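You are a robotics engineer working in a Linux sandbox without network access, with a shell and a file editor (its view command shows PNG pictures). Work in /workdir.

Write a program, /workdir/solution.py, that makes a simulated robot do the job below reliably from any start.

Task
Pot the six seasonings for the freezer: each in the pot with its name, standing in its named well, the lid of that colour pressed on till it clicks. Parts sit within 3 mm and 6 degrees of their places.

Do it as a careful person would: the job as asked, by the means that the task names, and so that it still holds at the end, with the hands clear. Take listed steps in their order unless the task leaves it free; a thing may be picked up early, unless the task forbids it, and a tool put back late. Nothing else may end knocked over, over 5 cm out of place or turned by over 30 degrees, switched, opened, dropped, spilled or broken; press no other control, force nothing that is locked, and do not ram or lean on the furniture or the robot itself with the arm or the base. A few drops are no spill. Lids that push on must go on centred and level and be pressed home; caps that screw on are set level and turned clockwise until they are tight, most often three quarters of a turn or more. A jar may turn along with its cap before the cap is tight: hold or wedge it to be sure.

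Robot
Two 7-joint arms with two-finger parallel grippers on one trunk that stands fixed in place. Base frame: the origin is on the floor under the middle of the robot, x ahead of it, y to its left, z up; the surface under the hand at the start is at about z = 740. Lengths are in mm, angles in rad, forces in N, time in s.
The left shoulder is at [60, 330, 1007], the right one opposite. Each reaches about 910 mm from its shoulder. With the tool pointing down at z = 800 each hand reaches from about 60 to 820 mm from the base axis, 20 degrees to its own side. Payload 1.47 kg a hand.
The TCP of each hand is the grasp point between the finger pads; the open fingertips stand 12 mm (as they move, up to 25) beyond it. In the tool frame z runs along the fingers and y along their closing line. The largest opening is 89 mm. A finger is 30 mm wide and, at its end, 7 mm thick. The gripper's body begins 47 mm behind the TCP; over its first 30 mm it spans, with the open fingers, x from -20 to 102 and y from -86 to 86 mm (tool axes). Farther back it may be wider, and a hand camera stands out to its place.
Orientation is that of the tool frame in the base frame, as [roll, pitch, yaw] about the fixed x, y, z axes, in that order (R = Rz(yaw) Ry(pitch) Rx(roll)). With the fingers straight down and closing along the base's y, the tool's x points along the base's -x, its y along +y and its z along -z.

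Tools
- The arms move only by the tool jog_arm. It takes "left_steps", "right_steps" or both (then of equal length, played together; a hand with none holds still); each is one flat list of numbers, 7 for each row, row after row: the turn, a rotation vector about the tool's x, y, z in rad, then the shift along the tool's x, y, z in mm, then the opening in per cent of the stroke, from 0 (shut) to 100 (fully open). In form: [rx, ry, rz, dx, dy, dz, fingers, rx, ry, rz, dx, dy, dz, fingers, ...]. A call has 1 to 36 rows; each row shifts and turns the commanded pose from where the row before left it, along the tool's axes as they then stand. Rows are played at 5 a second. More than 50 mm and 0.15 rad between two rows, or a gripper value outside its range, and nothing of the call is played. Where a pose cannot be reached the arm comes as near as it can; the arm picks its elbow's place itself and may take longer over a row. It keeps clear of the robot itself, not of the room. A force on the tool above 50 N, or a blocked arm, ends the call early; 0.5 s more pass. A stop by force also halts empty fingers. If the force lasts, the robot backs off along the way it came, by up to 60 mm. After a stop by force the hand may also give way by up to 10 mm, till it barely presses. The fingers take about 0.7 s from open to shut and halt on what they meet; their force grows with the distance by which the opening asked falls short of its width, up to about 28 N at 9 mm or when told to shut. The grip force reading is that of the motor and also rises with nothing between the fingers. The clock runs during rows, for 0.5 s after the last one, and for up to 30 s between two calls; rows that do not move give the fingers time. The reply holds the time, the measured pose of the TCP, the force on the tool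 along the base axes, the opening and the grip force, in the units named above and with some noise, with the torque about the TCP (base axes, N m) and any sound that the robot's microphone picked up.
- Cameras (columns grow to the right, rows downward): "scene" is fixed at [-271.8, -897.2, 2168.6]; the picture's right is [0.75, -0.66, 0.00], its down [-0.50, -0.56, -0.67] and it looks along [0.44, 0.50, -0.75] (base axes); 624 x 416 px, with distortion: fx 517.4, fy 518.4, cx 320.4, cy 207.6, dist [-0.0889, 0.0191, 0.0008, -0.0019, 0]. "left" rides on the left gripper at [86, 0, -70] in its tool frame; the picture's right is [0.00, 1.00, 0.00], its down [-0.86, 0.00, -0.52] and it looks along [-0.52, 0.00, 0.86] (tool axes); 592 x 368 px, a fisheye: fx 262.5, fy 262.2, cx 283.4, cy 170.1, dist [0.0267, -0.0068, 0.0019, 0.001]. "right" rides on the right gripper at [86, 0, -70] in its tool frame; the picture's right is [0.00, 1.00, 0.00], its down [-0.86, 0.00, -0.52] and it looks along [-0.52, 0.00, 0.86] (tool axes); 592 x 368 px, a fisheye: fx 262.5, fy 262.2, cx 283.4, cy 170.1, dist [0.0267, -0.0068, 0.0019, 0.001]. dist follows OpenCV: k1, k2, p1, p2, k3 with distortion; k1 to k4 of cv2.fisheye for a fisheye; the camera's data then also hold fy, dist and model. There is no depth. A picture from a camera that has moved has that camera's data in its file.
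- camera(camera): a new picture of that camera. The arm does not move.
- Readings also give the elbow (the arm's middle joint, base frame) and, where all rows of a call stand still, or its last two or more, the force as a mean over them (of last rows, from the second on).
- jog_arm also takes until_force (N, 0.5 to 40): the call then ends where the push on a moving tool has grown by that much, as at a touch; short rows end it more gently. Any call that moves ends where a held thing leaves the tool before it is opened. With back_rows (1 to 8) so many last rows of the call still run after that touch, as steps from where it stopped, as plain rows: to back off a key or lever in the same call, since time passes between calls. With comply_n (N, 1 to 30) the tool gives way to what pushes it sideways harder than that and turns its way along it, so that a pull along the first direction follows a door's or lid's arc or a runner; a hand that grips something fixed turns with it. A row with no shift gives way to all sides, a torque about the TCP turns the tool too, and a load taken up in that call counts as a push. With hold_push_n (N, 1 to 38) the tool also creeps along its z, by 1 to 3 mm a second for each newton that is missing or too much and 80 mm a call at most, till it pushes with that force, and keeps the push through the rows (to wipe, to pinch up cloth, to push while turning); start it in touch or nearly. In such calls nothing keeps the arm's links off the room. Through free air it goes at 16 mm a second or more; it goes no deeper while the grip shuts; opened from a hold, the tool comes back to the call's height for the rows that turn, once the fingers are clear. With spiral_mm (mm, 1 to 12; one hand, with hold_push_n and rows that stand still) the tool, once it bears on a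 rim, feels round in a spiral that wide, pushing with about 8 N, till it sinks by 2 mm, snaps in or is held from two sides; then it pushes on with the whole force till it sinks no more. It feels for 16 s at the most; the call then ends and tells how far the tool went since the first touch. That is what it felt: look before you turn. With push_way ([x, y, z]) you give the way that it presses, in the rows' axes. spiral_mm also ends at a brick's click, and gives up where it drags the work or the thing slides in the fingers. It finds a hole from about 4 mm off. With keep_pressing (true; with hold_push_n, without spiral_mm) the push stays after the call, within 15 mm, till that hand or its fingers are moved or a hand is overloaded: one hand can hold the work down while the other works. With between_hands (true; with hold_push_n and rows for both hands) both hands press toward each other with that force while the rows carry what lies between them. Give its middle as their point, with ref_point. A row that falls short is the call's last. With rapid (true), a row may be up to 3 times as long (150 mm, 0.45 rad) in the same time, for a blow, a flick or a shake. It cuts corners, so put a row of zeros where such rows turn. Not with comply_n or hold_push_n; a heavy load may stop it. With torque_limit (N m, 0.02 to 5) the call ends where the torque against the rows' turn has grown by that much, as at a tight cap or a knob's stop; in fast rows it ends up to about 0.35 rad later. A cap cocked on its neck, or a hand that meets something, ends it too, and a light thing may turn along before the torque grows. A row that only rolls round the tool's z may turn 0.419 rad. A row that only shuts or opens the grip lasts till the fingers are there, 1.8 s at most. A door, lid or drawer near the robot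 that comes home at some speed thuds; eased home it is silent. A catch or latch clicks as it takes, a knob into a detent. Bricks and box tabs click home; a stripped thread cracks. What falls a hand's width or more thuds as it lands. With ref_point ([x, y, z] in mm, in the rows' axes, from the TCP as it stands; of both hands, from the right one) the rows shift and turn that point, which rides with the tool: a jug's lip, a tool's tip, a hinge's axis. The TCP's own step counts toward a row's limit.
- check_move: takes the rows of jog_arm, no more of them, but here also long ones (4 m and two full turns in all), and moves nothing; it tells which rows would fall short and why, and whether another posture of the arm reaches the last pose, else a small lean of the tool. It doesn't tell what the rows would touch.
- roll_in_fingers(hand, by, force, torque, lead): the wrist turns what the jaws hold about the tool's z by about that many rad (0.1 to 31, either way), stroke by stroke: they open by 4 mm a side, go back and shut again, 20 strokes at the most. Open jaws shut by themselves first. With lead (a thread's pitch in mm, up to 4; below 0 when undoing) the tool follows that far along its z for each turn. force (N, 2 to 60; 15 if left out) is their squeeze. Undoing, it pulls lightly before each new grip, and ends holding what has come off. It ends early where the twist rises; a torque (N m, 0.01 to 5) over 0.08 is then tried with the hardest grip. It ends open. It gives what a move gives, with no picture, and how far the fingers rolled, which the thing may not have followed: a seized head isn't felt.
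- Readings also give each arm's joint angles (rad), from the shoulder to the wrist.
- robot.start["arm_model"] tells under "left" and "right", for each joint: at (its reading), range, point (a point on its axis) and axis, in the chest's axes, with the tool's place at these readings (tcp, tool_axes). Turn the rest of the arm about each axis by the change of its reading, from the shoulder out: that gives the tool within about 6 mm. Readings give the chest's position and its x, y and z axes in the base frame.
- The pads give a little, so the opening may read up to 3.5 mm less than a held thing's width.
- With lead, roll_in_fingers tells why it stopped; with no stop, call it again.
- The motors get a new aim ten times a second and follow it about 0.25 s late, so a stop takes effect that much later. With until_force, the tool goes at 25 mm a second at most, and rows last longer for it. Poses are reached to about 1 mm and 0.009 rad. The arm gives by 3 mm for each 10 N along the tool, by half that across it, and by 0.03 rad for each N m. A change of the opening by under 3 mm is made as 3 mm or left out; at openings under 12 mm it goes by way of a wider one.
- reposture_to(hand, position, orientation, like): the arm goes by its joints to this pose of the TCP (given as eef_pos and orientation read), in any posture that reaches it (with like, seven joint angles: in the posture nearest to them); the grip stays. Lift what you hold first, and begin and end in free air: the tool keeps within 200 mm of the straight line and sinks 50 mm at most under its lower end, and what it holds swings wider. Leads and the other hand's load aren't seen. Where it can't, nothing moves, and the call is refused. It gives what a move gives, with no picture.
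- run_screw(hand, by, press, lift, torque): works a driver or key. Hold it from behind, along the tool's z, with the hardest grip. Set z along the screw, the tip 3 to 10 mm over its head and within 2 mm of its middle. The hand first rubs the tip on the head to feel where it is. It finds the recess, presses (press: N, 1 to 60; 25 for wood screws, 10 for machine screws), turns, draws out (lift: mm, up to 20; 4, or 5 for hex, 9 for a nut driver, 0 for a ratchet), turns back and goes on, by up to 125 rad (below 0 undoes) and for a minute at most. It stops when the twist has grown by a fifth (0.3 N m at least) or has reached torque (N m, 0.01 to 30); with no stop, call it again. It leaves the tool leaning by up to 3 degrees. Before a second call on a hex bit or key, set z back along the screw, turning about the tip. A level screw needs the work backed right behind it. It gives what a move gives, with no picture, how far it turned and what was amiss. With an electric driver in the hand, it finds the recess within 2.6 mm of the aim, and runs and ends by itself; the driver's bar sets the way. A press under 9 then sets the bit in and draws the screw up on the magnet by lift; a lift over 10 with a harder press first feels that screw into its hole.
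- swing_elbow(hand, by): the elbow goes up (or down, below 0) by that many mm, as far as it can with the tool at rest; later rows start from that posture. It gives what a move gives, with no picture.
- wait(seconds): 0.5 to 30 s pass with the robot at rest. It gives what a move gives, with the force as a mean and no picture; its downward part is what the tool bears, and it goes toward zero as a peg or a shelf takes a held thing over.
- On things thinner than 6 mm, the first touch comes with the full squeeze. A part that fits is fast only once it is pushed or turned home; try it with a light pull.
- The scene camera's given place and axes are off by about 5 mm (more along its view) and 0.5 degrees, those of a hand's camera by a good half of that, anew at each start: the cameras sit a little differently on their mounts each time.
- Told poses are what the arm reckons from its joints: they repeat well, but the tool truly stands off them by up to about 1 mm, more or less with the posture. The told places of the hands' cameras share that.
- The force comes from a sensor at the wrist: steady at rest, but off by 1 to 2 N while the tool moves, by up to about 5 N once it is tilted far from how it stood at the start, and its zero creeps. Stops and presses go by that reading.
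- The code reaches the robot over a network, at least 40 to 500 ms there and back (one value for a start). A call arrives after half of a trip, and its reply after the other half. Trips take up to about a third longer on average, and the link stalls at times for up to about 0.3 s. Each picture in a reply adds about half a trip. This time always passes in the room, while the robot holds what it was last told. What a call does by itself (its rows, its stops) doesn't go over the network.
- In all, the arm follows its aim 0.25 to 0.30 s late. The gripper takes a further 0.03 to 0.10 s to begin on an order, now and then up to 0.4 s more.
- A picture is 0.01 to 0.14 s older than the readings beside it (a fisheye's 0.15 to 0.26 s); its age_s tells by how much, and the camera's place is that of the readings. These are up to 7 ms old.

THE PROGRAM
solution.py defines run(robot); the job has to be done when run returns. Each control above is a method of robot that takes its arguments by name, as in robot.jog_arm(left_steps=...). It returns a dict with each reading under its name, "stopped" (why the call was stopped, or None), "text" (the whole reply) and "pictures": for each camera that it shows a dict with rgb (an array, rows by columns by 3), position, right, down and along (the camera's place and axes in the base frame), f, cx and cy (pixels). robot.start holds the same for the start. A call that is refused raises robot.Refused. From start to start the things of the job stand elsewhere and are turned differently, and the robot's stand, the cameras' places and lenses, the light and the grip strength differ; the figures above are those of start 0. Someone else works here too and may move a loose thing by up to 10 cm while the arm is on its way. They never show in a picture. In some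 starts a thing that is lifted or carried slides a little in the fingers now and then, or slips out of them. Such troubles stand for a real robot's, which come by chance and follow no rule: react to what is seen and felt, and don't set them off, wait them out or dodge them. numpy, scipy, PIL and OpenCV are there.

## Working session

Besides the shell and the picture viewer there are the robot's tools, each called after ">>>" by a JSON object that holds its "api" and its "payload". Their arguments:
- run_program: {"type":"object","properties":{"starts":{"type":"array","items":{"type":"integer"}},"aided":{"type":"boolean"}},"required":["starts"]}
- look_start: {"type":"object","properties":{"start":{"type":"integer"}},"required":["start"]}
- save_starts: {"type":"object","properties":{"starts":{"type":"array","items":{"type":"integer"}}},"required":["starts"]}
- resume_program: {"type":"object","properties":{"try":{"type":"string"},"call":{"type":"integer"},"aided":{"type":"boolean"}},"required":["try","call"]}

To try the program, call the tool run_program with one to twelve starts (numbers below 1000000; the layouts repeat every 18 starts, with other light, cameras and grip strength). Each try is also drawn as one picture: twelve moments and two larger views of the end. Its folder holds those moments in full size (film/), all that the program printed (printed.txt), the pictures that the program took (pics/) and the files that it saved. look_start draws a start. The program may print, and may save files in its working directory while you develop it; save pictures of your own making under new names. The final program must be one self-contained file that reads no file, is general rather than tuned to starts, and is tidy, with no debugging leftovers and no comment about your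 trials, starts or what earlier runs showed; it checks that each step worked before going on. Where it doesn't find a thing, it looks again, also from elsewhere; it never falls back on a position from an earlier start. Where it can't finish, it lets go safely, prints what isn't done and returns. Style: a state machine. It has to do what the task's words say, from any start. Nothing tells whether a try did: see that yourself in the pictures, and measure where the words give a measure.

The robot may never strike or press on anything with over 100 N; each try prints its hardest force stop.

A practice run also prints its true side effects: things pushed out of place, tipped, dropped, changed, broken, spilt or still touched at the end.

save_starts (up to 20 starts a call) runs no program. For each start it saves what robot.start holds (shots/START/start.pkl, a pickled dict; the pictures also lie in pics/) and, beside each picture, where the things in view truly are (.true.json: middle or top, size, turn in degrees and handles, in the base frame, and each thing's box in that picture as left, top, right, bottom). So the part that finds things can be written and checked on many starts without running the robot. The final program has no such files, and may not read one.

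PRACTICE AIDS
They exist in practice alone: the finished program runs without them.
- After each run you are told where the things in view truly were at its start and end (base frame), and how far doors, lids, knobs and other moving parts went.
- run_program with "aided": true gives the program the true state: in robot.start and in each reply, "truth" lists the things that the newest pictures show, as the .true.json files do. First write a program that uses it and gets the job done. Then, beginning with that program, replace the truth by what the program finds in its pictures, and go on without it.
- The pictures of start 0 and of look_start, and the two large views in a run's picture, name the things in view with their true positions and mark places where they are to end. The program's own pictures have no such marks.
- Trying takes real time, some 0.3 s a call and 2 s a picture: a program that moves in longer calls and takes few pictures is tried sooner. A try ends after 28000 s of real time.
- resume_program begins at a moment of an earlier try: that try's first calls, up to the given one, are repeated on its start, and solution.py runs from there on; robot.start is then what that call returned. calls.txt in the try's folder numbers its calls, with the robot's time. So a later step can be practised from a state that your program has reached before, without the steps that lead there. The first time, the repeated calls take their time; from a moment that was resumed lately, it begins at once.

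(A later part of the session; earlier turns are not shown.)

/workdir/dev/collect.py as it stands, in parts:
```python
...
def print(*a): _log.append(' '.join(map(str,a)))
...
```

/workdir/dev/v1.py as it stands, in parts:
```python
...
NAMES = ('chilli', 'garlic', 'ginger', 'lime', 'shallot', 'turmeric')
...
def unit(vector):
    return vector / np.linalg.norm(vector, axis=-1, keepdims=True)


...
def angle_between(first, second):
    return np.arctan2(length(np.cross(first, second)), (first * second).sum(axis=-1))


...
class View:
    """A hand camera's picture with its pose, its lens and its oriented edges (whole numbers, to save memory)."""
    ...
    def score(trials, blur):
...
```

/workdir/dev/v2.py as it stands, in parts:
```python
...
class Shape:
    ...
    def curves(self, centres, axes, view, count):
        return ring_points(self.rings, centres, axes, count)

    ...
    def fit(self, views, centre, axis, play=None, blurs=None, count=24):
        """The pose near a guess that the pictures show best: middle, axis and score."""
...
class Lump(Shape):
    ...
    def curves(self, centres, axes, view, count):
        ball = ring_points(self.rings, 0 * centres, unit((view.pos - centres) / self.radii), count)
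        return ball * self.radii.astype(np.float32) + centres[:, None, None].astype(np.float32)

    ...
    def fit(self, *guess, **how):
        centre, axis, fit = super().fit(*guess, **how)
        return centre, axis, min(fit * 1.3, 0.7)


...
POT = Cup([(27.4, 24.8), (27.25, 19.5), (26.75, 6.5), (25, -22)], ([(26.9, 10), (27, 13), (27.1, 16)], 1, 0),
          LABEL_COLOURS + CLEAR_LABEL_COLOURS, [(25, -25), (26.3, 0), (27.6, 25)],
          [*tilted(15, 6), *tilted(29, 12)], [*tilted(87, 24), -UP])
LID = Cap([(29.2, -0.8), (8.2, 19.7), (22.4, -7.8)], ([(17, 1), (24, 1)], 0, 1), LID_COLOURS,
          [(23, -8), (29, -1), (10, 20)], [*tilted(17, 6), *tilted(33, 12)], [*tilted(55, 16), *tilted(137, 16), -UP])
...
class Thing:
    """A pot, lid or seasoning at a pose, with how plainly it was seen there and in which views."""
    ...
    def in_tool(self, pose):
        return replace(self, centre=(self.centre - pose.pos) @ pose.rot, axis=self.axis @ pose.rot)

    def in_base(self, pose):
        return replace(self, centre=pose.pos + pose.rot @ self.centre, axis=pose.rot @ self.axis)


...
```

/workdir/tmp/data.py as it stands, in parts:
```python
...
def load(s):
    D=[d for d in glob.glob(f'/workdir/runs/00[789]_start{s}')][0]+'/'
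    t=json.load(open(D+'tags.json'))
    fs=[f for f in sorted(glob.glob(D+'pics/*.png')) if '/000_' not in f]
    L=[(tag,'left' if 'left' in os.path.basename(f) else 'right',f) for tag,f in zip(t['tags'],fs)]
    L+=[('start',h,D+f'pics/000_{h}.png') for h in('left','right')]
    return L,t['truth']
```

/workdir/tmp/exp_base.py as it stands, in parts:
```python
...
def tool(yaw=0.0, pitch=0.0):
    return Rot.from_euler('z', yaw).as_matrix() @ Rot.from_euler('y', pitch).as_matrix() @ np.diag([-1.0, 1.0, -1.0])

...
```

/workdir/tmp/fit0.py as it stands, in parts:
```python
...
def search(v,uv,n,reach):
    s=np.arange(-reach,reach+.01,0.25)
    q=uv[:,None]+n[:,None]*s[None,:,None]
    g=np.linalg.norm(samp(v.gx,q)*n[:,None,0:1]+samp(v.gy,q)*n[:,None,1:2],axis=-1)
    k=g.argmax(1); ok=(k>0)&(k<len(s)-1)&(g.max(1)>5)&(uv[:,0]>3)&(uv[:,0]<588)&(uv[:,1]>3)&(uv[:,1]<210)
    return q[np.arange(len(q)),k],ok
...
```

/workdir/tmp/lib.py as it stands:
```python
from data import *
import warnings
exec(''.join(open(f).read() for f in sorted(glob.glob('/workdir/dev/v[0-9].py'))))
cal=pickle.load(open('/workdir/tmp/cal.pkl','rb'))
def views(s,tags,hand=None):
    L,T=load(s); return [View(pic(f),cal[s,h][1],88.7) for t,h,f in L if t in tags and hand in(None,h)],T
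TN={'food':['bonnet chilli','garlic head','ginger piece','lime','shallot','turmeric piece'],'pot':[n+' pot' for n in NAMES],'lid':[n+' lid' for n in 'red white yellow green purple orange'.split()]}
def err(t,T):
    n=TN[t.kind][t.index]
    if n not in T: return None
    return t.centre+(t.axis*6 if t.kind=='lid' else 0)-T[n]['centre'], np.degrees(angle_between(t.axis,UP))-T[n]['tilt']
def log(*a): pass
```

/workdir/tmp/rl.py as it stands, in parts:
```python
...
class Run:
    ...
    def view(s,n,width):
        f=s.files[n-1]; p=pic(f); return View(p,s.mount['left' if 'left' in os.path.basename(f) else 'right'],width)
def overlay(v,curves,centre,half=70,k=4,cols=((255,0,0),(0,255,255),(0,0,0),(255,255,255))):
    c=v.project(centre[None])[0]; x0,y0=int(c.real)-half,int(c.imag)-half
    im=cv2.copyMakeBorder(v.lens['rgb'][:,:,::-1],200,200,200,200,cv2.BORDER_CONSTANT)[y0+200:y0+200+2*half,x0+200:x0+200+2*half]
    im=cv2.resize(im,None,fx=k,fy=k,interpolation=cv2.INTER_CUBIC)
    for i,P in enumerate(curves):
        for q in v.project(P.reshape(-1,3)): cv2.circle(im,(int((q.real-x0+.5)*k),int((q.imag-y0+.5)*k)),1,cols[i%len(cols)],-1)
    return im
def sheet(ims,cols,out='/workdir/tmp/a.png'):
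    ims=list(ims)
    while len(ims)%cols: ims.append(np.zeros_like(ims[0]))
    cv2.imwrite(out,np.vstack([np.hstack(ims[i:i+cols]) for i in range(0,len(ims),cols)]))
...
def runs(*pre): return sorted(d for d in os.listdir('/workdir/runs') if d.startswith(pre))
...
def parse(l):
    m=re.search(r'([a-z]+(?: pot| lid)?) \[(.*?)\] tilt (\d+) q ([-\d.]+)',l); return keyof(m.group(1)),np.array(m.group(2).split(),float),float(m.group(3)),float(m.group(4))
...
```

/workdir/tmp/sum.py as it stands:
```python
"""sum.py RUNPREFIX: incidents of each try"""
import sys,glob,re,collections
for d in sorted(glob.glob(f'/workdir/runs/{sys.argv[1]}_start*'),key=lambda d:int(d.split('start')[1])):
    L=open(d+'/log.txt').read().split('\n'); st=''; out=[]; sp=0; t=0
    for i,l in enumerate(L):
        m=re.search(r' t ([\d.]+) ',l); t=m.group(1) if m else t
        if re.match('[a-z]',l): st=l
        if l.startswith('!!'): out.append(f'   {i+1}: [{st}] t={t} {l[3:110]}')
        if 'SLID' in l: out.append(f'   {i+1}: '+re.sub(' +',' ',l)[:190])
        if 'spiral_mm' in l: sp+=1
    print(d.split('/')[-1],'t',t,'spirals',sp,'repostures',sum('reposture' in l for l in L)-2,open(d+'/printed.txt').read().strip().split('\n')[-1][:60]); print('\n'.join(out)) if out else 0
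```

```bash
cd /workdir && python tmp/sum.py 027 | cut -c1-220; cat tmp/endsheet.py; python tmp/endsheet.py 027
```

```text
027_start129 t 751.8 spirals 0 repostures 0 All six seasonings are potted, in their wells, with their li
   110: [grasp chilli pot] t=163.8 the fingers did not shut on it
027_start201 t 735.6 spirals 0 repostures 0 All six seasonings are potted, in their wells, with their li
   138: [approach ginger pot] t=182.5 it is no longer where it was seen
027_start202 t 656.6 spirals 3 repostures 2 All six seasonings are potted, in their wells, with their li
   550:  held [ 0.21 -0. 27.41] [-0. -0. -1.] -> [-5.65 0.56 29.9 ] [ 0.06 -0. -1. ] garlic lid [495.7 -69.4 858.6] tilt 4 q 0.77 SLID
027_start203 t 610.3 spirals 0 repostures 0 All six seasonings are potted, in their wells, with their li
027_start204 t 628.4 spirals 3 repostures 1 All six seasonings are potted, in their wells, with their li
   176:  held [ 5.03 0. 19.88] [-0.21 -0. -0.98] -> [ 3.92 0.28 23.34] [-0.22 0. -0.98] garlic pot [524.5 53.3 866.9] tilt 0 q 0.40 SLID
027_start205 t 668.6 spirals 2 repostures 0 All six seasonings are potted, in their wells, with their li
   617:  held [-0.08 0. 27.22] [-0. -0. -1.] -> [-3.13 -0.23 29.47] [ 0.03 -0. -1. ] chilli lid [562.2 86.9 861.4] tilt 2 q 0.67 SLID
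027_start206 t 702.4 spirals 2 repostures 1 All six seasonings are potted, in their wells, with their li
   110: [grasp lime pot] t=129.6 the fingers did not shut on it
   261:  held [-6.23 -0. 19.79] [ 0.21 -0. -0.98] -> [-22.05 0.09 -2.01] [-0.06 0. -1. ] ginger pot [563.3 -80.3 887. ] tilt 16 q 0.28 SLID
   494:  held [ 0.15 0. 27.18] [-0. -0. -1.] -> [-2.81 0.47 29.22] [ 0.02 0. -1. ] turmeric lid [487.7 -83.9 862.2] tilt 1 q 0.60 SLID
   507: [press turmeric lid] t=518.4 the lid did not click
   516:  held [-2.81 0.47 29.22] [ 0.02 0. -1. ] -> [-0.27 0.7 25.38] [ 0.02 0. -1. ] turmeric lid [492.7 -82.2 864.5] tilt 1 q 0.73 SLID
027_start207 t 698.4 spirals 0 repostures 0 All six seasonings are potted, in their wells, with their li
   83:  held [ 0.02 0. 20.72] [ 0. 0. -1.] -> [-1.7 0.43 16.39] [-0.01 0. -1. ] lime pot [361.3 179.9 874. ] tilt 0 q 0.56 SLID
027_start208 t 715.5 spirals 1 repostures 4 All six seasonings are potted, in their wells, with their li
027_start209 t 691.5 spirals 4 repostures 0 All six seasonings are potted, in their wells, with their li
from rl import *
ims=[]
for name in runs(*sys.argv[1:]):
    d=f'/workdir/runs/{name}/'
    f=[f for f in sorted(glob.glob(d+'pics/*.png'),key=lambda f:int(os.path.basename(f).split('_')[0]))][-2]
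    im=cv2.imread(f)[0:260,120:470].copy(); cv2.putText(im,name[4:],(4,16),0,0.55,(255,0,0),2); ims.append(im)
sheet(ims,4)
```

View /workdir/tmp/a.png

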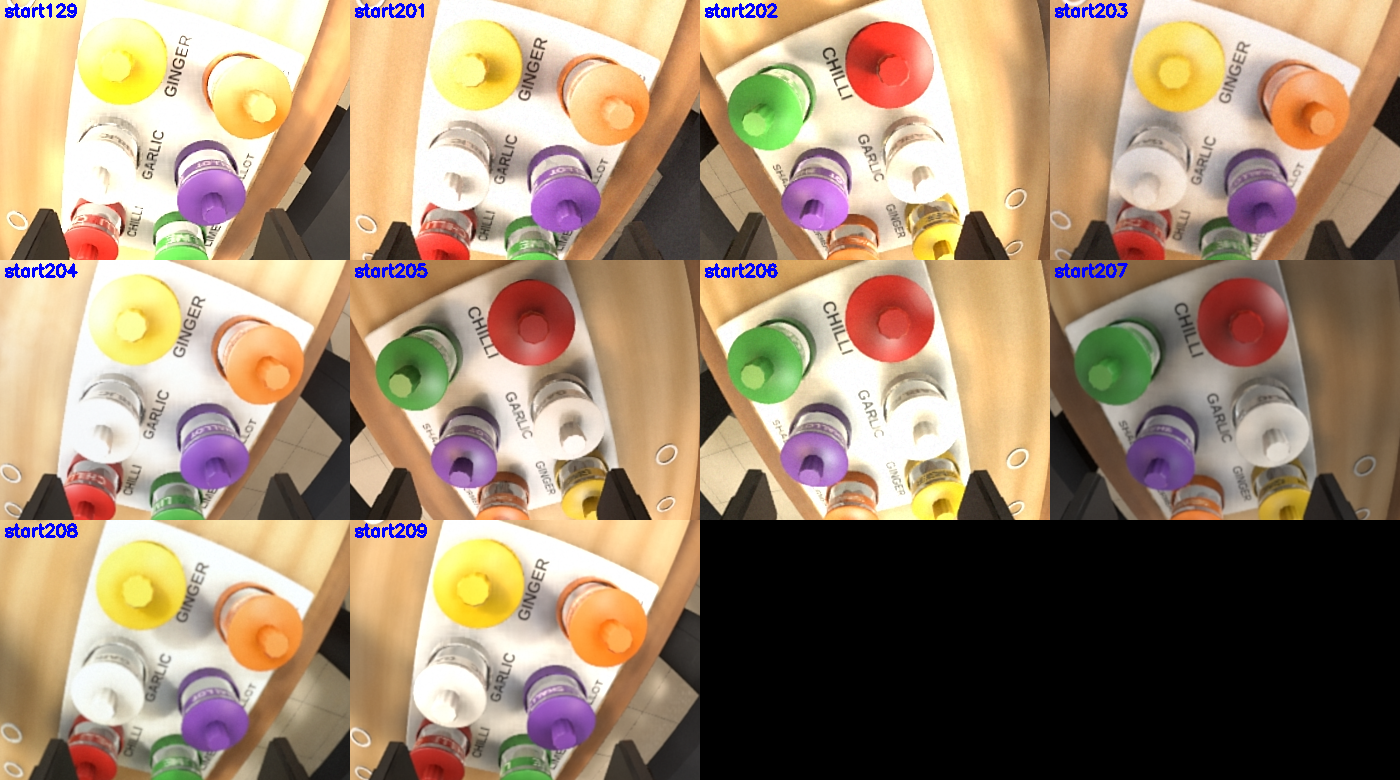

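```bash
cd /workdir/tmp && cat > h1.py <<'E'
from rl import *
np.set_printoptions(precision=1,suppress=True,linewidth=200)
def vec(s): return np.array(s.split(),float)
cases=[]
for name in runs('020','021','026','027'):
    r=Run(name); w={}; 
    for i,l in enumerate(r.log):
        if l.startswith('   jog'): wd=float(re.search(r' w ([\d.]+)',l).group(1))
        if l.startswith('   PIC'): n=int(l.split()[1])
        if l.startswith('   held') and ' lid ' in l:
            a=[vec(s) for s in re.findall(r'\[(.*?)\]',l)]
            rest=[]
            for m in r.log[i+1:]:
                if m.startswith(('release','recover')): break
                rest.append(m)
            high=[float(m.split()[1]) for m in rest if m.startswith('   high')]
            sp=sum('spiral_mm' in m for m in rest); bad=any('!!' in m for m in rest)
            cases.append((name,n,wd,parse(l)[0],a[0],a[1],a[2],a[3],parse(l)[3],'SLID' in l,high,sp,bad))
import pickle; pickle.dump(cases,open('h1.pkl','wb'))
print(len(cases))
for c in cases:
    if c[9] or c[11]: print(c[0],c[1],NAMES[c[3][1]],c[4],'->',c[6],(c[7]*100).round(),'q',c[8],'SLID'*c[9],'high',c[10],'spirals',c[11],'NOCLICK'*c[12])
d=np.array([c[6]-c[4] for c in cases if not c[9]]); print(d.mean(0),d.std(0))
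E
python h1.py
```

```text
Traceback (most recent call last):
  File "/workdir/tmp/h1.py", line 18, in <module>
    cases.append((name,n,wd,parse(l)[0],a[0],a[1],a[2],a[3],parse(l)[3],'SLID' in l,high,sp,bad))
                            ~~~~~^^^
  File "/workdir/tmp/rl.py", line 52, in parse
    m=re.search(r'([a-z]+(?: pot| lid)?) \[(.*?)\] tilt (\d+) q ([-\d.]+)',l); return keyof(m.group(1)),np.array(m.group(2).split(),float),float(m.group(3)),float(m.group(4))
                                                                                      ~~~~~^^^^^^^^^^^^
  File "/workdir/tmp/rl.py", line 24, in keyof
    w=s.split(); return None if w[0]=='None' else (w[1] if len(w)>1 else 'food',NAMES.index(w[0]))
                                                                                ~~~~~~~~~~~^^^^^^
ValueError: tuple.index(x): x not in tuple
```

```bash
cd /workdir/tmp && sed -i "s/parse(l)/parse(re.sub(r'^.*->  ?\\\\[.*?\\\\] \\\\[.*?\\\\]','',l).replace('   held',''))/g" h1.py && grep -h '^   held' ../runs/020_start33/log.txt | tail -3; python h1.py
```

```text
   held [ 0.15 -0.   27.45] [-0.01 -0.   -1.  ] -> [ 0.78 -0.03 26.6 ] [ 0.02 -0.   -1.  ] lime lid [390.1 170.  864.3] tilt 1 q 0.81 
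   held [ 0.41  0.   27.65] [-0.01 -0.   -1.  ] -> [ 1.16 -0.2  27.17] [-0.01  0.   -1.  ] chilli lid [483.5 168.8 863.7] tilt 0 q 0.70 
   held [ 1.13 -0.   27.41] [-0. -0. -1.] -> [ 0.99 -0.06 24.06] [ 0.07 -0.   -1.  ] ginger lid [484.6  -5.9 865.6] tilt 5 q 0.69 SLID
252
020_start33 59 turmeric [-0.5 -0.  27.4] -> [ 0.7  0.2 27.3] [  -2.    0. -100.] q 0.6  high [6.4] spirals 1 
020_start33 74 ginger [ 1.1 -0.  27.4] -> [ 1.  -0.1 24.1] [   7.   -0. -100.] q 0.69 SLID high [6.0] spirals 1 
020_start37 71 lime [ 0.4 -0.  29.9] -> [-0.3  0.1 29.3] [  -7.   -0. -100.] q 0.77  high [5.1] spirals 1 
020_start38 73 shallot [-0.4  0.  27.5] -> [ 0.1 -0.  26.6] [   8.   -0. -100.] q 0.7 SLID high [3.0] spirals 0 
020_start40 72 garlic [ 0.1  0.  27.6] -> [-4.6  0.5 31.3] [   4.   -0. -100.] q 0.65 SLID high [4.0] spirals 1 
021_start43 63 garlic [-0.8  0.  27.4] -> [-15.3  -0.3  24.5] [-54.   0. -84.] q 0.47 SLID high [] spirals 0 
021_start47 59 turmeric [ 0.1  0.  26.9] -> [ 0.8 -0.2 26.6] [  -0.    0. -100.] q 0.76  high [6.4] spirals 1 
021_start48 64 ginger [-0.4 -0.  27. ] -> [-3.8  0.1 30.6] [   6.   -0. -100.] q 0.57 SLID high [3.3] spirals 2 NOCLICK
021_start48 65 ginger [-3.8  0.1 30.6] -> [-0.4  0.5 26.4] [  -0.   -0. -100.] q 0.65 SLID high [1.5] spirals 0 
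021_start53 71 chilli [ 0.2 -0.  29.5] -> [ 1.3 -0.  27.4] [   7.    0. -100.] q 0.67  high [0.6] spirals 2 
021_start56 93 lime [-0.8  0.  27.9] -> [-4.1  0.2 29.9] [   3.   -0. -100.] q 0.6 SLID high [3.7] spirals 1 
026_start123 72 ginger [-0.6 -0.  27.6] -> [-0.5  0.2 23.7] [   8.    0. -100.] q 0.68 SLID high [6.7] spirals 1 
026_start129 132 garlic [-0.7 -0.  26.9] -> [-1.6 -0.2 28.3] [   2.    0. -100.] q 0.59  high [8.1] spirals 2 
026_start129 138 ginger [ 0.  -0.  27.5] -> [-5.5 -0.2 32.8] [   2.   -0. -100.] q 0.64 SLID high [1.9] spirals 2 NOCLICK
026_start129 139 ginger [-5.5 -0.2 32.8] -> [-0.8 -0.1 25.4] [  -4.   -0. -100.] q 0.69 SLID high [1.9] spirals 0 
026_start157 65 garlic [ 0.2  0.  27.2] -> [-0.8  0.8 28.1] [   5.   -0. -100.] q 0.53  high [6.5] spirals 1 
026_start157 71 shallot [ 0.2  0.  27.2] -> [ 1.   0.6 26.1] [   9.   -0. -100.] q 0.62 SLID high [4.0] spirals 0 
026_start172 68 garlic [-0.7 -0.  29.8] -> [ 1.5  0.6 27.9] [   6.    0. -100.] q 0.56 SLID high [1.8] spirals 0 
027_start202 65 garlic [ 0.2 -0.  27.4] -> [-5.7  0.6 29.9] [   6.   -0. -100.] q 0.77 SLID high [2.6] spirals 1 
027_start202 68 ginger [-0.1  0.  27.4] -> [ 0.7  0.3 26.7] [   1.   -0. -100.] q 0.69  high [6.3] spirals 1 
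027_start204 61 garlic [ 0.2  0.  27.2] -> [ 1.6  0.9 27.1] [  -1.   -0. -100.] q 0.69  high [6.9] spirals 1 
027_start204 64 turmeric [-0.3  0.  27.8] -> [ 0.6  0.9 27.4] [   1.    0. -100.] q 0.69  high [5.4] spirals 2 
027_start205 64 shallot [ 0.4  0.  28.2] -> [ 0.2 -0.2 28. ] [   2.    0. -100.] q 0.72  high [6.2] spirals 1 
027_start205 73 chilli [-0.1  0.  27.2] -> [-3.1 -0.2 29.5] [   3.   -0. -100.] q 0.67 SLID high [3.6] spirals 1 
027_start206 62 turmeric [ 0.1  0.  27.2] -> [-2.8  0.5 29.2] [   2.    0. -100.] q 0.6 SLID high [4.3] spirals 2 NOCLICK
027_start206 63 turmeric [-2.8  0.5 29.2] -> [-0.3  0.7 25.4] [   2.    0. -100.] q 0.73 SLID high [2.4] spirals 0 
027_start208 59 ginger [-0.1 -0.  27.4] -> [ 1.6  0.5 26.8] [   3.   -0. -100.] q 0.77  high [5.1] spirals 1 
027_start209 65 shallot [-0.4  0.  27.9] -> [ 0.2  0.2 27.2] [   4.    0. -100.] q 0.8  high [5.6] spirals 2 
027_start209 68 garlic [-0.2 -0.  27.9] -> [ 0.5 -0.1 27.4] [   2.    0. -100.] q 0.74  high [6.8] spirals 2 
[ 0.2  0.3 -0.1] [0.9 0.4 0.8]
```

```bash
cd /workdir/tmp && cat > h2.py <<'E'
from rl import *
import pickle
np.set_printoptions(precision=1,suppress=True,linewidth=200)
cases=pickle.load(open('h1.pkl','rb')); ims=[]
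for c in cases:
    if (c[0],c[1]) in (('020_start40',72),('021_start48',64),('021_start56',93),('026_start129',138),('027_start202',65),('027_start206',62),('026_start123',72),('020_start33',74)):
        r=Run(c[0]); v=r.view(c[1],c[2]); P=[]
        for ce,ax in((c[4],c[5]),(c[6],c[7])):
            t=Thing('lid',c[3][1],ce,unit(ax)).in_base(v.tool); P.append(LID.curves(t.centre[None],t.axis[None],v,60))
            print(c[0],LID.score(t.centre[None],t.axis[None],[v],0,40),LID.score(t.centre[None],t.axis[None],[v],1.2,40),end=' ')
        print()
        ims.append(overlay(v,P,t.centre,half=80,k=2,cols=((255,0,0),(0,0,0))))
        ims.append(overlay(v,[],t.centre,half=80,k=2))
sheet(ims,4)
E
python h2.py
```

```text
020_start33 [0.3] [0.3] 020_start33 [0.7] [0.6] 
020_start40 [0.4] [0.3] 020_start40 [0.7] [0.5] 
021_start48 [0.3] [0.3] 021_start48 [0.6] [0.5] 
021_start56 [0.4] [0.4] 021_start56 [0.6] [0.5] 
026_start123 [0.3] [0.3] 026_start123 [0.7] [0.6] 
026_start129 [0.5] [0.4] 026_start129 [0.7] [0.5] 
027_start202 [0.1] [0.1] 027_start202 [0.8] [0.6] 
027_start206 [0.5] [0.4] 027_start206 [0.6] [0.5] 
```

View /workdir/tmp/a.png

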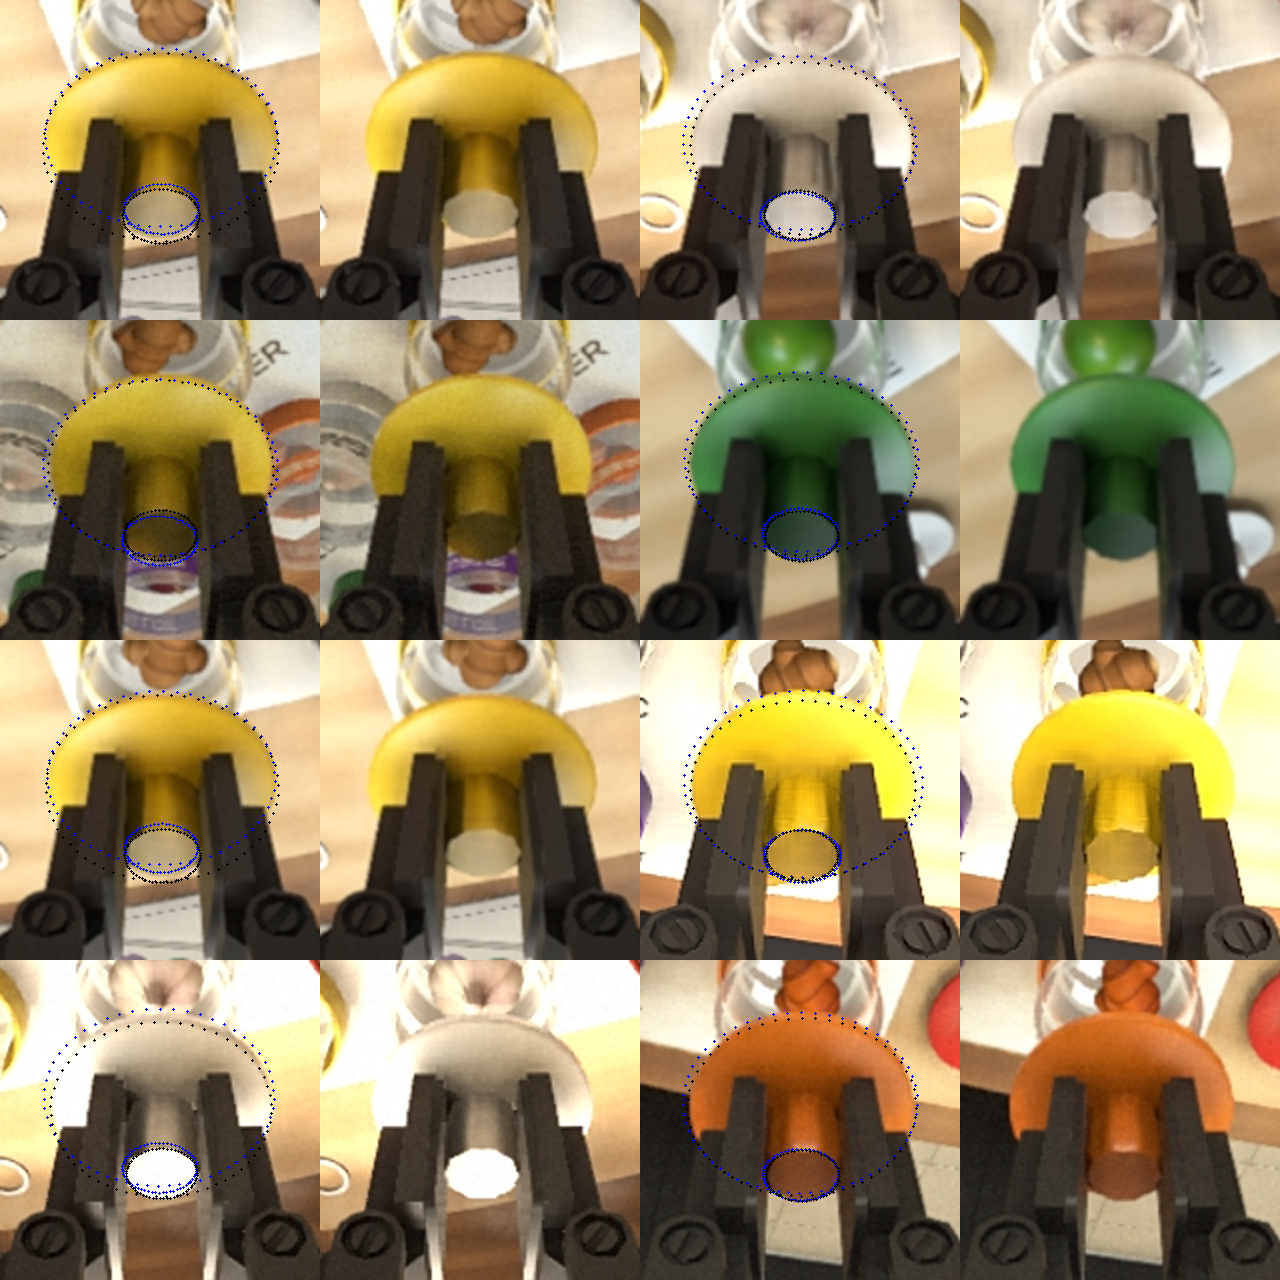

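```bash
cd /workdir/tmp && cat > h3.py <<'E'
from rl import *
import pickle
np.set_printoptions(precision=1,suppress=True,linewidth=200)
cases=pickle.load(open('h1.pkl','rb')); out=[]; R={}
for c in cases:
    r=R.get(c[0]) or R.setdefault(c[0],Run(c[0])); f=r.files[c[1]-1]; h='left' if 'left' in os.path.basename(f) else 'right'
    v=View(pic(f),r.mount[h],c[2]); tool=v.tool
    held=Thing('lid',c[3][1],c[4],unit(c[5])); g=held.in_base(tool); row=[]
    for s,a,bl in((1.5,0.05,None),(0.8,0.03,None),(0.5,0.02,None)):
        play=np.block([[np.diag([s,0.4,s])@tool.rot.T,np.zeros((3,3))],[np.zeros(3),a*np.cross(tool.rot[:,1],g.axis)]])
        ce,ax,q=LID.fit([v],g.centre,g.axis,play,count=40); t=replace(held,centre=ce,axis=ax).in_tool(tool)
        row.append((t.centre-held.centre,np.degrees(angle_between(t.axis,held.axis)),q))
    out.append((c,row))
    if c[9]: print(c[0],c[1],*[f'| {d} {a:.0f} {q:.2f}' for d,a,q in row],'spir',c[11])
for k in range(3):
    q=np.array([row[k][2] for c,row in out if not c[9]]); d=np.array([row[k][0] for c,row in out if not c[9]])
    print(k,np.percentile(q,[0,1,5,25,50])*100,d.std(0),(q<0.55).sum())
E
python h3.py; grep -h 'SLID' ../runs/01[5-9]*/log.txt ../runs/02[2-5]*/log.txt | grep ' lid ' | tr -s ' ' | cut -c1-150
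```

```text
020_start33 74 | [ 0.  -0.2 -0.9] 2 0.71 | [-0.  -0.2 -0.9] 2 0.71 | [-0.1 -0.2 -0.9] 1 0.71 spir 1
020_start38 73 | [ 0.6 -0.  -0.9] 4 0.70 | [ 1.  -0.1 -0.6] 0 0.70 | [ 0.9 -0.1 -0.5] 0 0.70 spir 0
020_start40 72 | [-4.7  0.5  3.7] 3 0.65 | [-4.5  0.5  3.4] 3 0.61 | [-3.9  0.5  2.9] 3 0.54 spir 1
021_start43 63 | [0.2 0.5 0. ] 1 0.36 | [0.1 0.5 0. ] 1 0.36 | [0.1 0.5 0. ] 1 0.36 spir 0
021_start48 64 | [-3.4  0.1  3.6] 3 0.57 | [-2.4  0.3  2.9] 2 0.55 | [-1.1  0.3  1.9] 2 0.53 spir 2
021_start48 65 | [ 3.4  0.4 -4.2] 4 0.65 | [ 3.2  0.4 -4. ] 4 0.61 | [ 1.8  0.3 -2.9] 4 0.55 spir 0
021_start56 93 | [-3.3  0.2  1.9] 1 0.60 | [-2.7  0.2  1.6] 1 0.59 | [-2.2  0.2  1.1] 1 0.57 spir 1
026_start123 72 | [ 0.   0.2 -3.8] 5 0.68 | [-0.4  0.2 -1.2] 0 0.66 | [-0.4  0.2 -1.1] 0 0.65 spir 1
026_start129 138 | [-5.6 -0.2  5.3] 1 0.64 | [-3.4 -0.2  3.4] 1 0.59 | [-2.8 -0.2  2.7] 1 0.54 spir 2
026_start129 139 | [ 4.7  0.1 -7.4] 4 0.69 | [ 4.   0.1 -6.8] 3 0.61 | [ 2.4  0.1 -5.6] 2 0.49 spir 0
026_start157 71 | [ 0.8  0.6 -1.1] 5 0.62 | [ 1.1  0.6 -0.6] 0 0.61 | [ 1.1  0.6 -0.6] 0 0.61 spir 0
026_start172 68 | [ 2.2  0.6 -1.9] 5 0.57 | [ 2.1  0.6 -1.8] 5 0.55 | [ 1.9  0.6 -1.7] 4 0.53 spir 0
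027_start202 65 | [-5.9  0.6  2.5] 3 0.77 | [-2.5  0.3 -0.1] 2 0.72 | [-2.3  0.3 -0.2] 2 0.70 spir 1
027_start205 73 | [-3.  -0.2  2.2] 2 0.67 | [-2.6 -0.2  1.8] 2 0.66 | [-2.  -0.2  1.3] 1 0.64 spir 1
027_start206 62 | [-3.   0.5  2.1] 1 0.60 | [-2.5  0.5  1.6] 1 0.59 | [-1.7  0.4  1. ] 1 0.58 spir 2
027_start206 63 | [ 2.5  0.2 -3.8] 0 0.73 | [ 2.4  0.2 -3.7] 0 0.71 | [ 2.1  0.3 -3.4] 0 0.66 spir 0
0 [41.5 47.7 55.4 63.9 69.1] [0.9 0.3 0.8] 12
1 [41.5 47.6 54.7 63.9 68.9] [0.8 0.4 0.7] 13
2 [41.5 47.3 53.8 63.6 68.6] [0.8 0.4 0.7] 16
 held [-0.35 -0. 27.83] [ 0.01 0. -1. ] -> [-2.16 0.5 28.19] [ 0.11 -0. -0.99] shallot lid [444.4 38.3 862.8] tilt 6 q 0.57 SLID
 held [ 0.73 0. 29.1 ] [-0.14 0. -0.99] -> [-1.9 0.83 29.1 ] [-0.04 -0. -1. ] shallot lid [447.4 -83. 862.2] tilt 6 q 0.62 SLID
 held [-0.44 0. 27.76] [ 0. -0. -1.] -> [-3.51 0.05 31.28] [ 0.05 0. -1. ] ginger lid [551. 44.9 859.3] tilt 3 q 0.58 <err [ 2.7 0.8 -1.7] tilt 1> SLI
 held [ 0.35 -0. 27.16] [-0. -0. -1.] -> [-18.99 0.03 16.02] [-0.51 0. -0.86] shallot lid [467.8 128.6 873.5] tilt 31 q 0.92 SLID
 held [-0.41 0. 27.99] [-0. 0. -1.] -> [-16.89 0.28 14.7 ] [-0.51 -0. -0.86] shallot lid [466.7 129.1 875.3] tilt 31 q 0.95 SLID
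 held [-0.6 -0. 28.11] [-0. 0. -1.] -> [-18.25 0.28 15.58] [-0.51 -0. -0.86] shallot lid [467. 129.1 873.8] tilt 30 q 0.92 SLID
 held [ 0.2 -0. 28.21] [-0. 0. -1.] -> [-18.23 0.33 15.48] [-0.51 0. -0.86] shallot lid [468. 129.1 873.9] tilt 31 q 0.91 SLID
 held [ 0.86 0. 28.02] [-0. -0. -1.] -> [-17.3 0.21 16.1 ] [-0.52 0. -0.85] shallot lid [467.7 129.1 874.2] tilt 31 q 0.97 SLID
 held [ 0.57 0. 27.81] [-0. 0. -1.] -> [-17.82 0.44 15.89] [-0.52 0. -0.86] shallot lid [467.7 129.8 874.5] tilt 31 q 0.92 SLID
 held [ 0.1 0. 27.64] [ 0. 0. -1.] -> [-20.17 -0.35 14.03] [-0.51 -0. -0.86] lime lid [449.1 137.5 876.6] tilt 31 q 0.93 <err [23.2 -0.5 14.7] tilt 1>
 held [ 0.77 -0. 27.98] [-0. 0. -1.] -> [-19.32 0.22 14.01] [-0.52 -0. -0.86] lime lid [448.9 138.4 875.6] tilt 31 q 0.90 <err [22.9 -0.6 12.7] tilt 1
 held [ 0.5 -0. 28.01] [-0. 0. -1.] -> [-18.73 0.16 13.26] [-0.51 -0. -0.86] lime lid [448. 138.8 876.5] tilt 31 q 0.88 <err [22. -0.3 13.6] tilt 1> S
 held [ 0.55 -0. 27.77] [ 0. 0. -1.] -> [-19.37 0.05 14.23] [-0.52 -0. -0.86] lime lid [448.5 137.7 876.6] tilt 31 q 0.91 <err [22.5 -0.3 13.7] tilt 2
 held [ 0.55 0. 28.93] [ 0. -0. -1.] -> [-20.64 -0.14 13.59] [-0.51 0. -0.86] lime lid [449.7 138.7 875.6] tilt 31 q 0.93 <err [23.8 -0.3 13.8] tilt 2
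 held [-0.39 -0. 28.28] [ 0. -0. -1.] -> [-17.03 0.21 11.67] [-0.51 0. -0.86] lime lid [446.1 138.3 879.1] tilt 31 q 0.89 <err [20.2 -0.7 15.2] tilt 0
 held [ 0.3 0. 28.07] [-0. 0. -1.] -> [-18.39 0.18 13.61] [-0.52 -0. -0.86] lime lid [448.4 139.4 877. ] tilt 31 q 0.92 <err [21.5 0.4 15.1] tilt 1> S
 held [ 0.13 0. 26.99] [-0.01 -0. -1. ] -> [-4.06 -0.62 29.68] [ 0.01 0. -1. ] turmeric lid [486. -83. 861.3] tilt 2 q 0.60 SLID
 held [-0.44 0. 27.59] [ 0. -0. -1.] -> [-13.57 0.14 6.41] [-0.48 0. -0.88] garlic lid [570.2 4.4 883.9] tilt 29 q 0.66 SLID
 held [ 0.46 -0. 27.82] [ 0. 0. -1.] -> [-16.19 -0.08 15.43] [-0.52 0. -0.86] lime lid [504.6 95.7 875.4] tilt 31 q 0.88 <err [19.7 0.7 13.6] tilt 4> 
 held [ 0.22 -0. 28.11] [-0. -0. -1.] -> [-4.13 0.54 8.56] [-0.52 0. -0.85] lime lid [492.2 95.4 882.3] tilt 31 q 0.89 <err [ 9.3 0.3 18.5] tilt 1> SL
 held [-0.45 -0.47 27.38] [-0. 0. -1.] -> [-16.59 -0.09 14.51] [-0.51 0. -0.86] lime lid [504.4 93. 875.8] tilt 31 q 0.86 <err [20.5 -0. 11.9] tilt 1>
 held [ 1.49 -0. 29.49] [-0.14 0. -0.99] -> [-4.08 -0.7 27.52] [-0.07 0. -1. ] shallot lid [484.6 3.8 864.1] tilt 5 q 0.71 SLID
 held [-0.23 0. 26.97] [ 0. -0. -1.] -> [-3.61 0.16 29.97] [ 0.04 0. -1. ] chilli lid [538.1 171. 860.3] tilt 2 q 0.69 <err [ 1.9 2.9 -0.7] tilt 1> SL
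 held [-0.44 -0.11 29.96] [ 0.14 0. -0.99] -> [ 1.97 -0. 27.24] [ 0.05 -0. -1. ] chilli lid [585.8 128.1 864.7] tilt 4 q 0.64 <err [ 1.3 -0.8 1.7] til
 held [-1.36 -0. 29.34] [ 0.14 -0. -0.99] -> [-0.92 0.27 28.92] [ 0.07 0. -1. ] ginger lid [542.3 -43.4 860.9] tilt 5 q 0.70 <err [-0.5 0. 0.9] tilt 3
 held [-0.05 -0. 27.47] [-0. 0. -1.] -> [-0.06 0.48 26.58] [ 0.09 -0. -1. ] ginger lid [ 547. -165.4 863.4] tilt 6 q 0.53 <err [ 0.6 -2.2 1.4] tilt 1>
 held [-0.33 0. 27.81] [ 0. 0. -1.] -> [-1.28 -0.57 26.86] [ 0.09 0. -1. ] ginger lid [461.4 -54.3 864.3] tilt 5 q 0.57 <err [1. 0.5 3.3] tilt 2> SLID
 held [ 0.25 0. 28.42] [ 0. -0. -1.] -> [-4.85 0.99 30.79] [ 0.06 0. -1. ] garlic lid [496.8 -70.3 857.9] tilt 3 q 0.72 SLID
 held [-0.13 -0. 27.43] [ 0. -0. -1.] -> [-4.83 -0.22 31.55] [ 0.04 -0. -1. ] garlic lid [420.4 -55. 858.7] tilt 2 q 0.49 <err [-254.8 97.1 96.7] tilt
 held [-0.87 0. 29.42] [ 0.15 -0. -0.99] -> [ 2.31 -0.45 29.48] [ 0.05 0. -1. ] ginger lid [403.7 30.7 861.2] tilt 6 q 0.64 <err [1. 0.2 0.2] tilt 4> 
 held [ 0.28 -0. 26.9 ] [-0. 0. -1.] -> [-1.49 -0.04 27.09] [ 0.08 -0. -1. ] turmeric lid [485.7 -82.1 862.6] tilt 5 q 0.54 SLID
 held [ 0.49 0. 27.76] [-0. 0. -1.] -> [-2.25 0.32 30.83] [ 0.03 0. -1. ] turmeric lid [353. 5.5 859.7] tilt 2 q 0.64 SLID
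 held [ 0.09 0. 27.82] [-0. 0. -1.] -> [-2.42 0.31 31.26] [ 0.03 0. -1. ] ginger lid [572. -41.5 860. ] tilt 2 q 0.59 <err [-1.9 2.3 -1. ] tilt 1> SLI
 held [ 0.2 -0. 27.84] [ 0. 0. -1.] -> [-0.73 0.65 25.07] [ 0.13 -0. -0.99] garlic lid [535.6 41.3 864.2] tilt 7 q 0.47 <err [-170.6 321.4 104.1] tilt
 held [ 0.46 -0. 28.35] [-0. 0. -1.] -> [-2.99 0.47 30.68] [ 0.02 0. -1. ] shallot lid [437.2 32.6 859.1] tilt 1 q 0.62 SLID
 held [-0.36 -0. 28.43] [ 0. -0. -1.] -> [-4.2 0.29 31.47] [ 0.04 0. -1. ] chilli lid [ 424.7 -141.5 857.8] tilt 2 q 0.62 <err [-2.2 0.4 -2.2] tilt 1>
 held [-0.03 0. 29.74] [-0.14 0. -0.99] -> [-2.7 -0.15 33.42] [-0.13 -0. -0.99] chilli lid [543.8 221.4 859.5] tilt 0 q 0.64 <err [ 1.8 2.4 -0.5] tiltgrep: ../runs/02[2-5]*/log.txt: No such file or directory
```

```bash
cd /workdir && sed -n 246,300p runs/027_start206/log.txt | cut -c1-200; cd tmp; cat > h4.py <<'E'
from rl import *
np.set_printoptions(precision=1,suppress=True,linewidth=200)
def vec(s): return np.array(s.split(),float)
ims=[];Q=[]
for name in runs('020','021','026','027'):
    r=Run(name)
    for i,l in enumerate(r.log):
        if l.startswith('   jog'): wd=float(re.search(r' w ([\d.]+)',l).group(1))
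        if l.startswith('   PIC'): n=int(l.split()[1])
        if l.startswith('   held') and ' pot ' in l:
            a=[vec(s) for s in re.findall(r'\[(.*?)\]',l)]; q=float(re.search(r' q ([-\d.]+)',l).group(1)); Q.append(q)
            if 'SLID' in l:
                print(name,n,a[0],a[1]*100,'->',a[2],a[3]*100,q)
                f=r.files[n-1]; v=View(pic(f),r.mount['left' if 'left' in os.path.basename(f) else 'right'],wd); P=[]
                for ce,ax in((a[0],a[1]),(a[2],a[3])):
                    t=Thing('pot',0,ce,unit(ax)).in_base(v.tool); P.append(POT.curves(t.centre[None],t.axis[None],v,60))
                im=overlay(v,P,v.tool.pos+v.tool.rot@[0,0,8],half=85,k=2,cols=((255,0,0),(0,0,0))); cv2.putText(im,name[9:],(4,20),0,0.7,(0,0,255),2); ims.append(im)
print(len(Q),np.percentile(Q,[0,1,5,25,50])*100)
sheet(ims,4)
E
python h4.py
```

```text
approach ginger pot
   plan left 1.2 True [508.06 297.8  798.18] [-0.05 -0.2  -0.98] 4.53
   jog left 10 {} [511.46 312.85 871.58] err [-0.46  0.25 -0.08] F [0.3, 0.1, 0.0] w 73.9 t 241.1 []
   PIC 38 cpu 35
   alone ginger pot [508.9 300.6 780. ] tilt 1 q 0.61 joint ginger pot [508.3 299.1 778.2] tilt 1 q 0.61
grasp ginger pot
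   plan left 1.1 True [508.53 300.48 798.28] [ 0.06  0.18 -0.98] 4.53
   jog left 8 {} [504.33 286.88 871.92] err [-0.13  0.92 -0.22] F [0.3, 0.4, 0.0] w 73.9 t 244.3 []
   jog left 10 {'until_force': 5} [508.53 300.48 798.28] err [-0.13  1.32 -0.48] F [0.2, 0.4, 0.1] w 73.9 t 248.7 []
   jog left 2 {} [508.4 301.8 797.8] err [ 0.4 -0.4  1. ] F [-0.4, 0.7, 2.4] w 53.6 t 250.7 []
carry ginger pot
   plan left 0.7 True [585.61 -79.54 813.65] [ 0.21  0.   -0.98] 3.8
   jog left 16 {} [585.61 -79.54 890.  ] err [ 0.09 -0.16 -0.6 ] F [0.2, 0.1, -0.2] w 52.1 t 254.9 []
align ginger pot
   PIC 39 cpu 35
   held [-6.23 -0.   19.79] [ 0.21 -0.   -0.98] -> [-22.05   0.09  -2.01] [-0.06  0.   -1.  ] ginger pot [563.3 -80.3 887. ] tilt 16 q 0.28 SLID
   plan left 13.9 False [478.5 206.3 773.6] [-0.04 -0.04 -1.  ] 4.21
   jog left 8 {} [478.5 206.3 890. ] err [-0.6  0.5 -0.6] F [0.5, 0.2, -0.1] w 52.1 t 258.1 []
lower ginger pot
   jog left 16 {'until_force': 5} [478.5 206.3 766.6] err [-0.7  0.5  8. ] F [0.2, 0.0, 0.4] w 52.1 t 264.1 ["stopped in row 13 (left hand): the force on the tool changed by as much as was asked; the 
release ginger pot
   jog left 2 {} [477.8 206.8 774.6] err [-0.4 -1.1  0.1] F [0.4, 0.3, 0.0] w 67.3 t 265.4 []
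   jog left 4 {} [477.4 205.7 890. ] err [ 0.4 -0.3  0.3] F [0.3, 0.3, -0.1] w 67.3 t 266.9 []
approach ginger pot
   plan left 1.1 True [462.9  192.17 797.11] [ 0.1   0.18 -0.98] 4.53
   jog left 6 {} [455.22 178.6  870.47] err [-0.22  0.1  -0.27] F [0.3, 0.4, 0.1] w 74.5 t 269.3 []
   PIC 40 cpu 36
   alone ginger pot [468.3 197.1 780.8] tilt 0 q 0.51 joint chilli pot [467.3 195.8 777. ] tilt 0 q -2.03
grasp ginger pot
   plan left 1.2 True [467.77 196.67 797.11] [ 0.1   0.18 -0.98] 4.51
   jog left 2 {} [460.09 183.1  870.47] err [0.61 0.2  0.63] F [0.3, 0.4, 0.0] w 74.5 t 271.2 []
   jog left 10 {'until_force': 5} [467.77 196.67 797.11] err [ 0.43 -0.07  0.29] F [0.4, 0.4, 0.1] w 74.5 t 275.6 []
   jog left 2 {} [468.2 196.6 797.4] err [0.3 0.  0.7] F [0.1, 0.5, 2.7] w 53.2 t 277.8 []
carry ginger pot
   plan left 0.7 True [584.77 -80.21 814.1 ] [ 0.18 -0.1  -0.98] 3.28
   jog left 18 {} [584.77 -80.21 890.  ] err [-0.07  0.11 -0.8 ] F [0.1, 0.1, -0.2] w 53.2 t 282.4 []
align ginger pot
   PIC 41 cpu 36
   held [-5.64 -0.   20.38] [ 0.21 -0.   -0.98] -> [-4.26  0.35 20.09] [ 0.22  0.   -0.98] ginger pot [584.5 -80.7 869.5] tilt 1 q 0.46 
   rack [533.94   8.89  -0.05] 0.52
   jog left 2 {} [582.2  -79.52 885.  ] err [ 0.    0.32 -0.2 ] F [0.2, 0.0, -0.2] w 53.2 t 284.1 []
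lower ginger pot
   jog left 13 {'until_force': 5} [582.2  -79.52 807.1 ] err [0.6  0.02 6.4 ] F [0.4, 0.2, 0.7] w 53.2 t 288.7 ["stopped in row 12 (left hand): the force on the tool changed by as much as was asked; t
seat ginger pot
   high -0.6
   high -0.6
   high -0.6
release ginger pot
   jog left 2 {} [582.8 -79.5 813.5] err [ 0.1 -0.1  0.1] F [0.2, 0.2, 0.0] w 68.0 t 290.1 []
   jog left 3 {} [582.8 -79.5 890. ] err [-0.8  0.  -0.1] F [0.2, 0.3, -0.2] w 68.0 t 291.4 []
verify ginger pot
   PIC 42 cpu 37
   verify ginger pot [582.7 -79.9 793. ] tilt 0 q 0.50 [ 1.79 -0.72  0.  ] [99. 99. 99. 99. 99. 99.]
choose ginger pot
approach chilli
020_start35 20 [ 0.3  0.  20.8] [  -0.   -0. -100.] -> [-2.3  0.9 23.2] [   1.    0. -100.] 0.54
020_start36 35 [ 5.  -0.  20.1] [-21.   0. -98.] -> [ 2.6 -0.  23.4] [-21.   0. -98.] 0.48
020_start40 40 [-11.7   0.   19. ] [ 43.   0. -90.] -> [-11.9   0.9  20.7] [ 50.   0. -87.] 0.42
020_start41 29 [ 0.1  0.  20.2] [  -0.   -0. -100.] -> [-1.3  0.  23.6] [   0.    0. -100.] 0.6
020_start41 37 [10.6  0.  18.2] [-42.   0. -91.] -> [ 8.2 -0.2 21.9] [-42.  -0. -91.] 0.48
021_start43 26 [ 0.   0.  19.9] [   0.   -0. -100.] -> [-2.9  0.2 23.6] [   1.    0. -100.] 0.53
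021_start45 26 [ 0.5  0.  20.4] [  -0.   -0. -100.] -> [-1.4  1.  23.2] [   0.   -0. -100.] 0.51
021_start48 27 [-0.7 -0.  20.6] [   0.   -0. -100.] -> [-5.7  0.6 -0.8] [-12.   0. -99.] 0.32
021_start48 38 [ 0.6 -0.  20.5] [  -0.    0. -100.] -> [-3.1  1.1 -5.3] [-12.   0. -99.] 0.3
026_start119 23 [ 0.  -0.  20.6] [   0.    0. -100.] -> [-2.   0.3 15.9] [   1.   -0. -100.] 0.52
026_start164 20 [-0.1  0.  20.3] [  -0.   -0. -100.] -> [-1.3  0.3 24.1] [  -0.    0. -100.] 0.5
027_start204 29 [ 5.   0.  19.9] [-21.  -0. -98.] -> [ 3.9  0.3 23.3] [-22.   0. -98.] 0.4
027_start206 39 [-6.2 -0.  19.8] [ 21.  -0. -98.] -> [-22.1   0.1  -2. ] [  -6.    0. -100.] 0.28
027_start207 20 [ 0.   0.  20.7] [   0.    0. -100.] -> [-1.7  0.4 16.4] [  -1.    0. -100.] 0.56
255 [27. 30. 36. 44. 49.]
```

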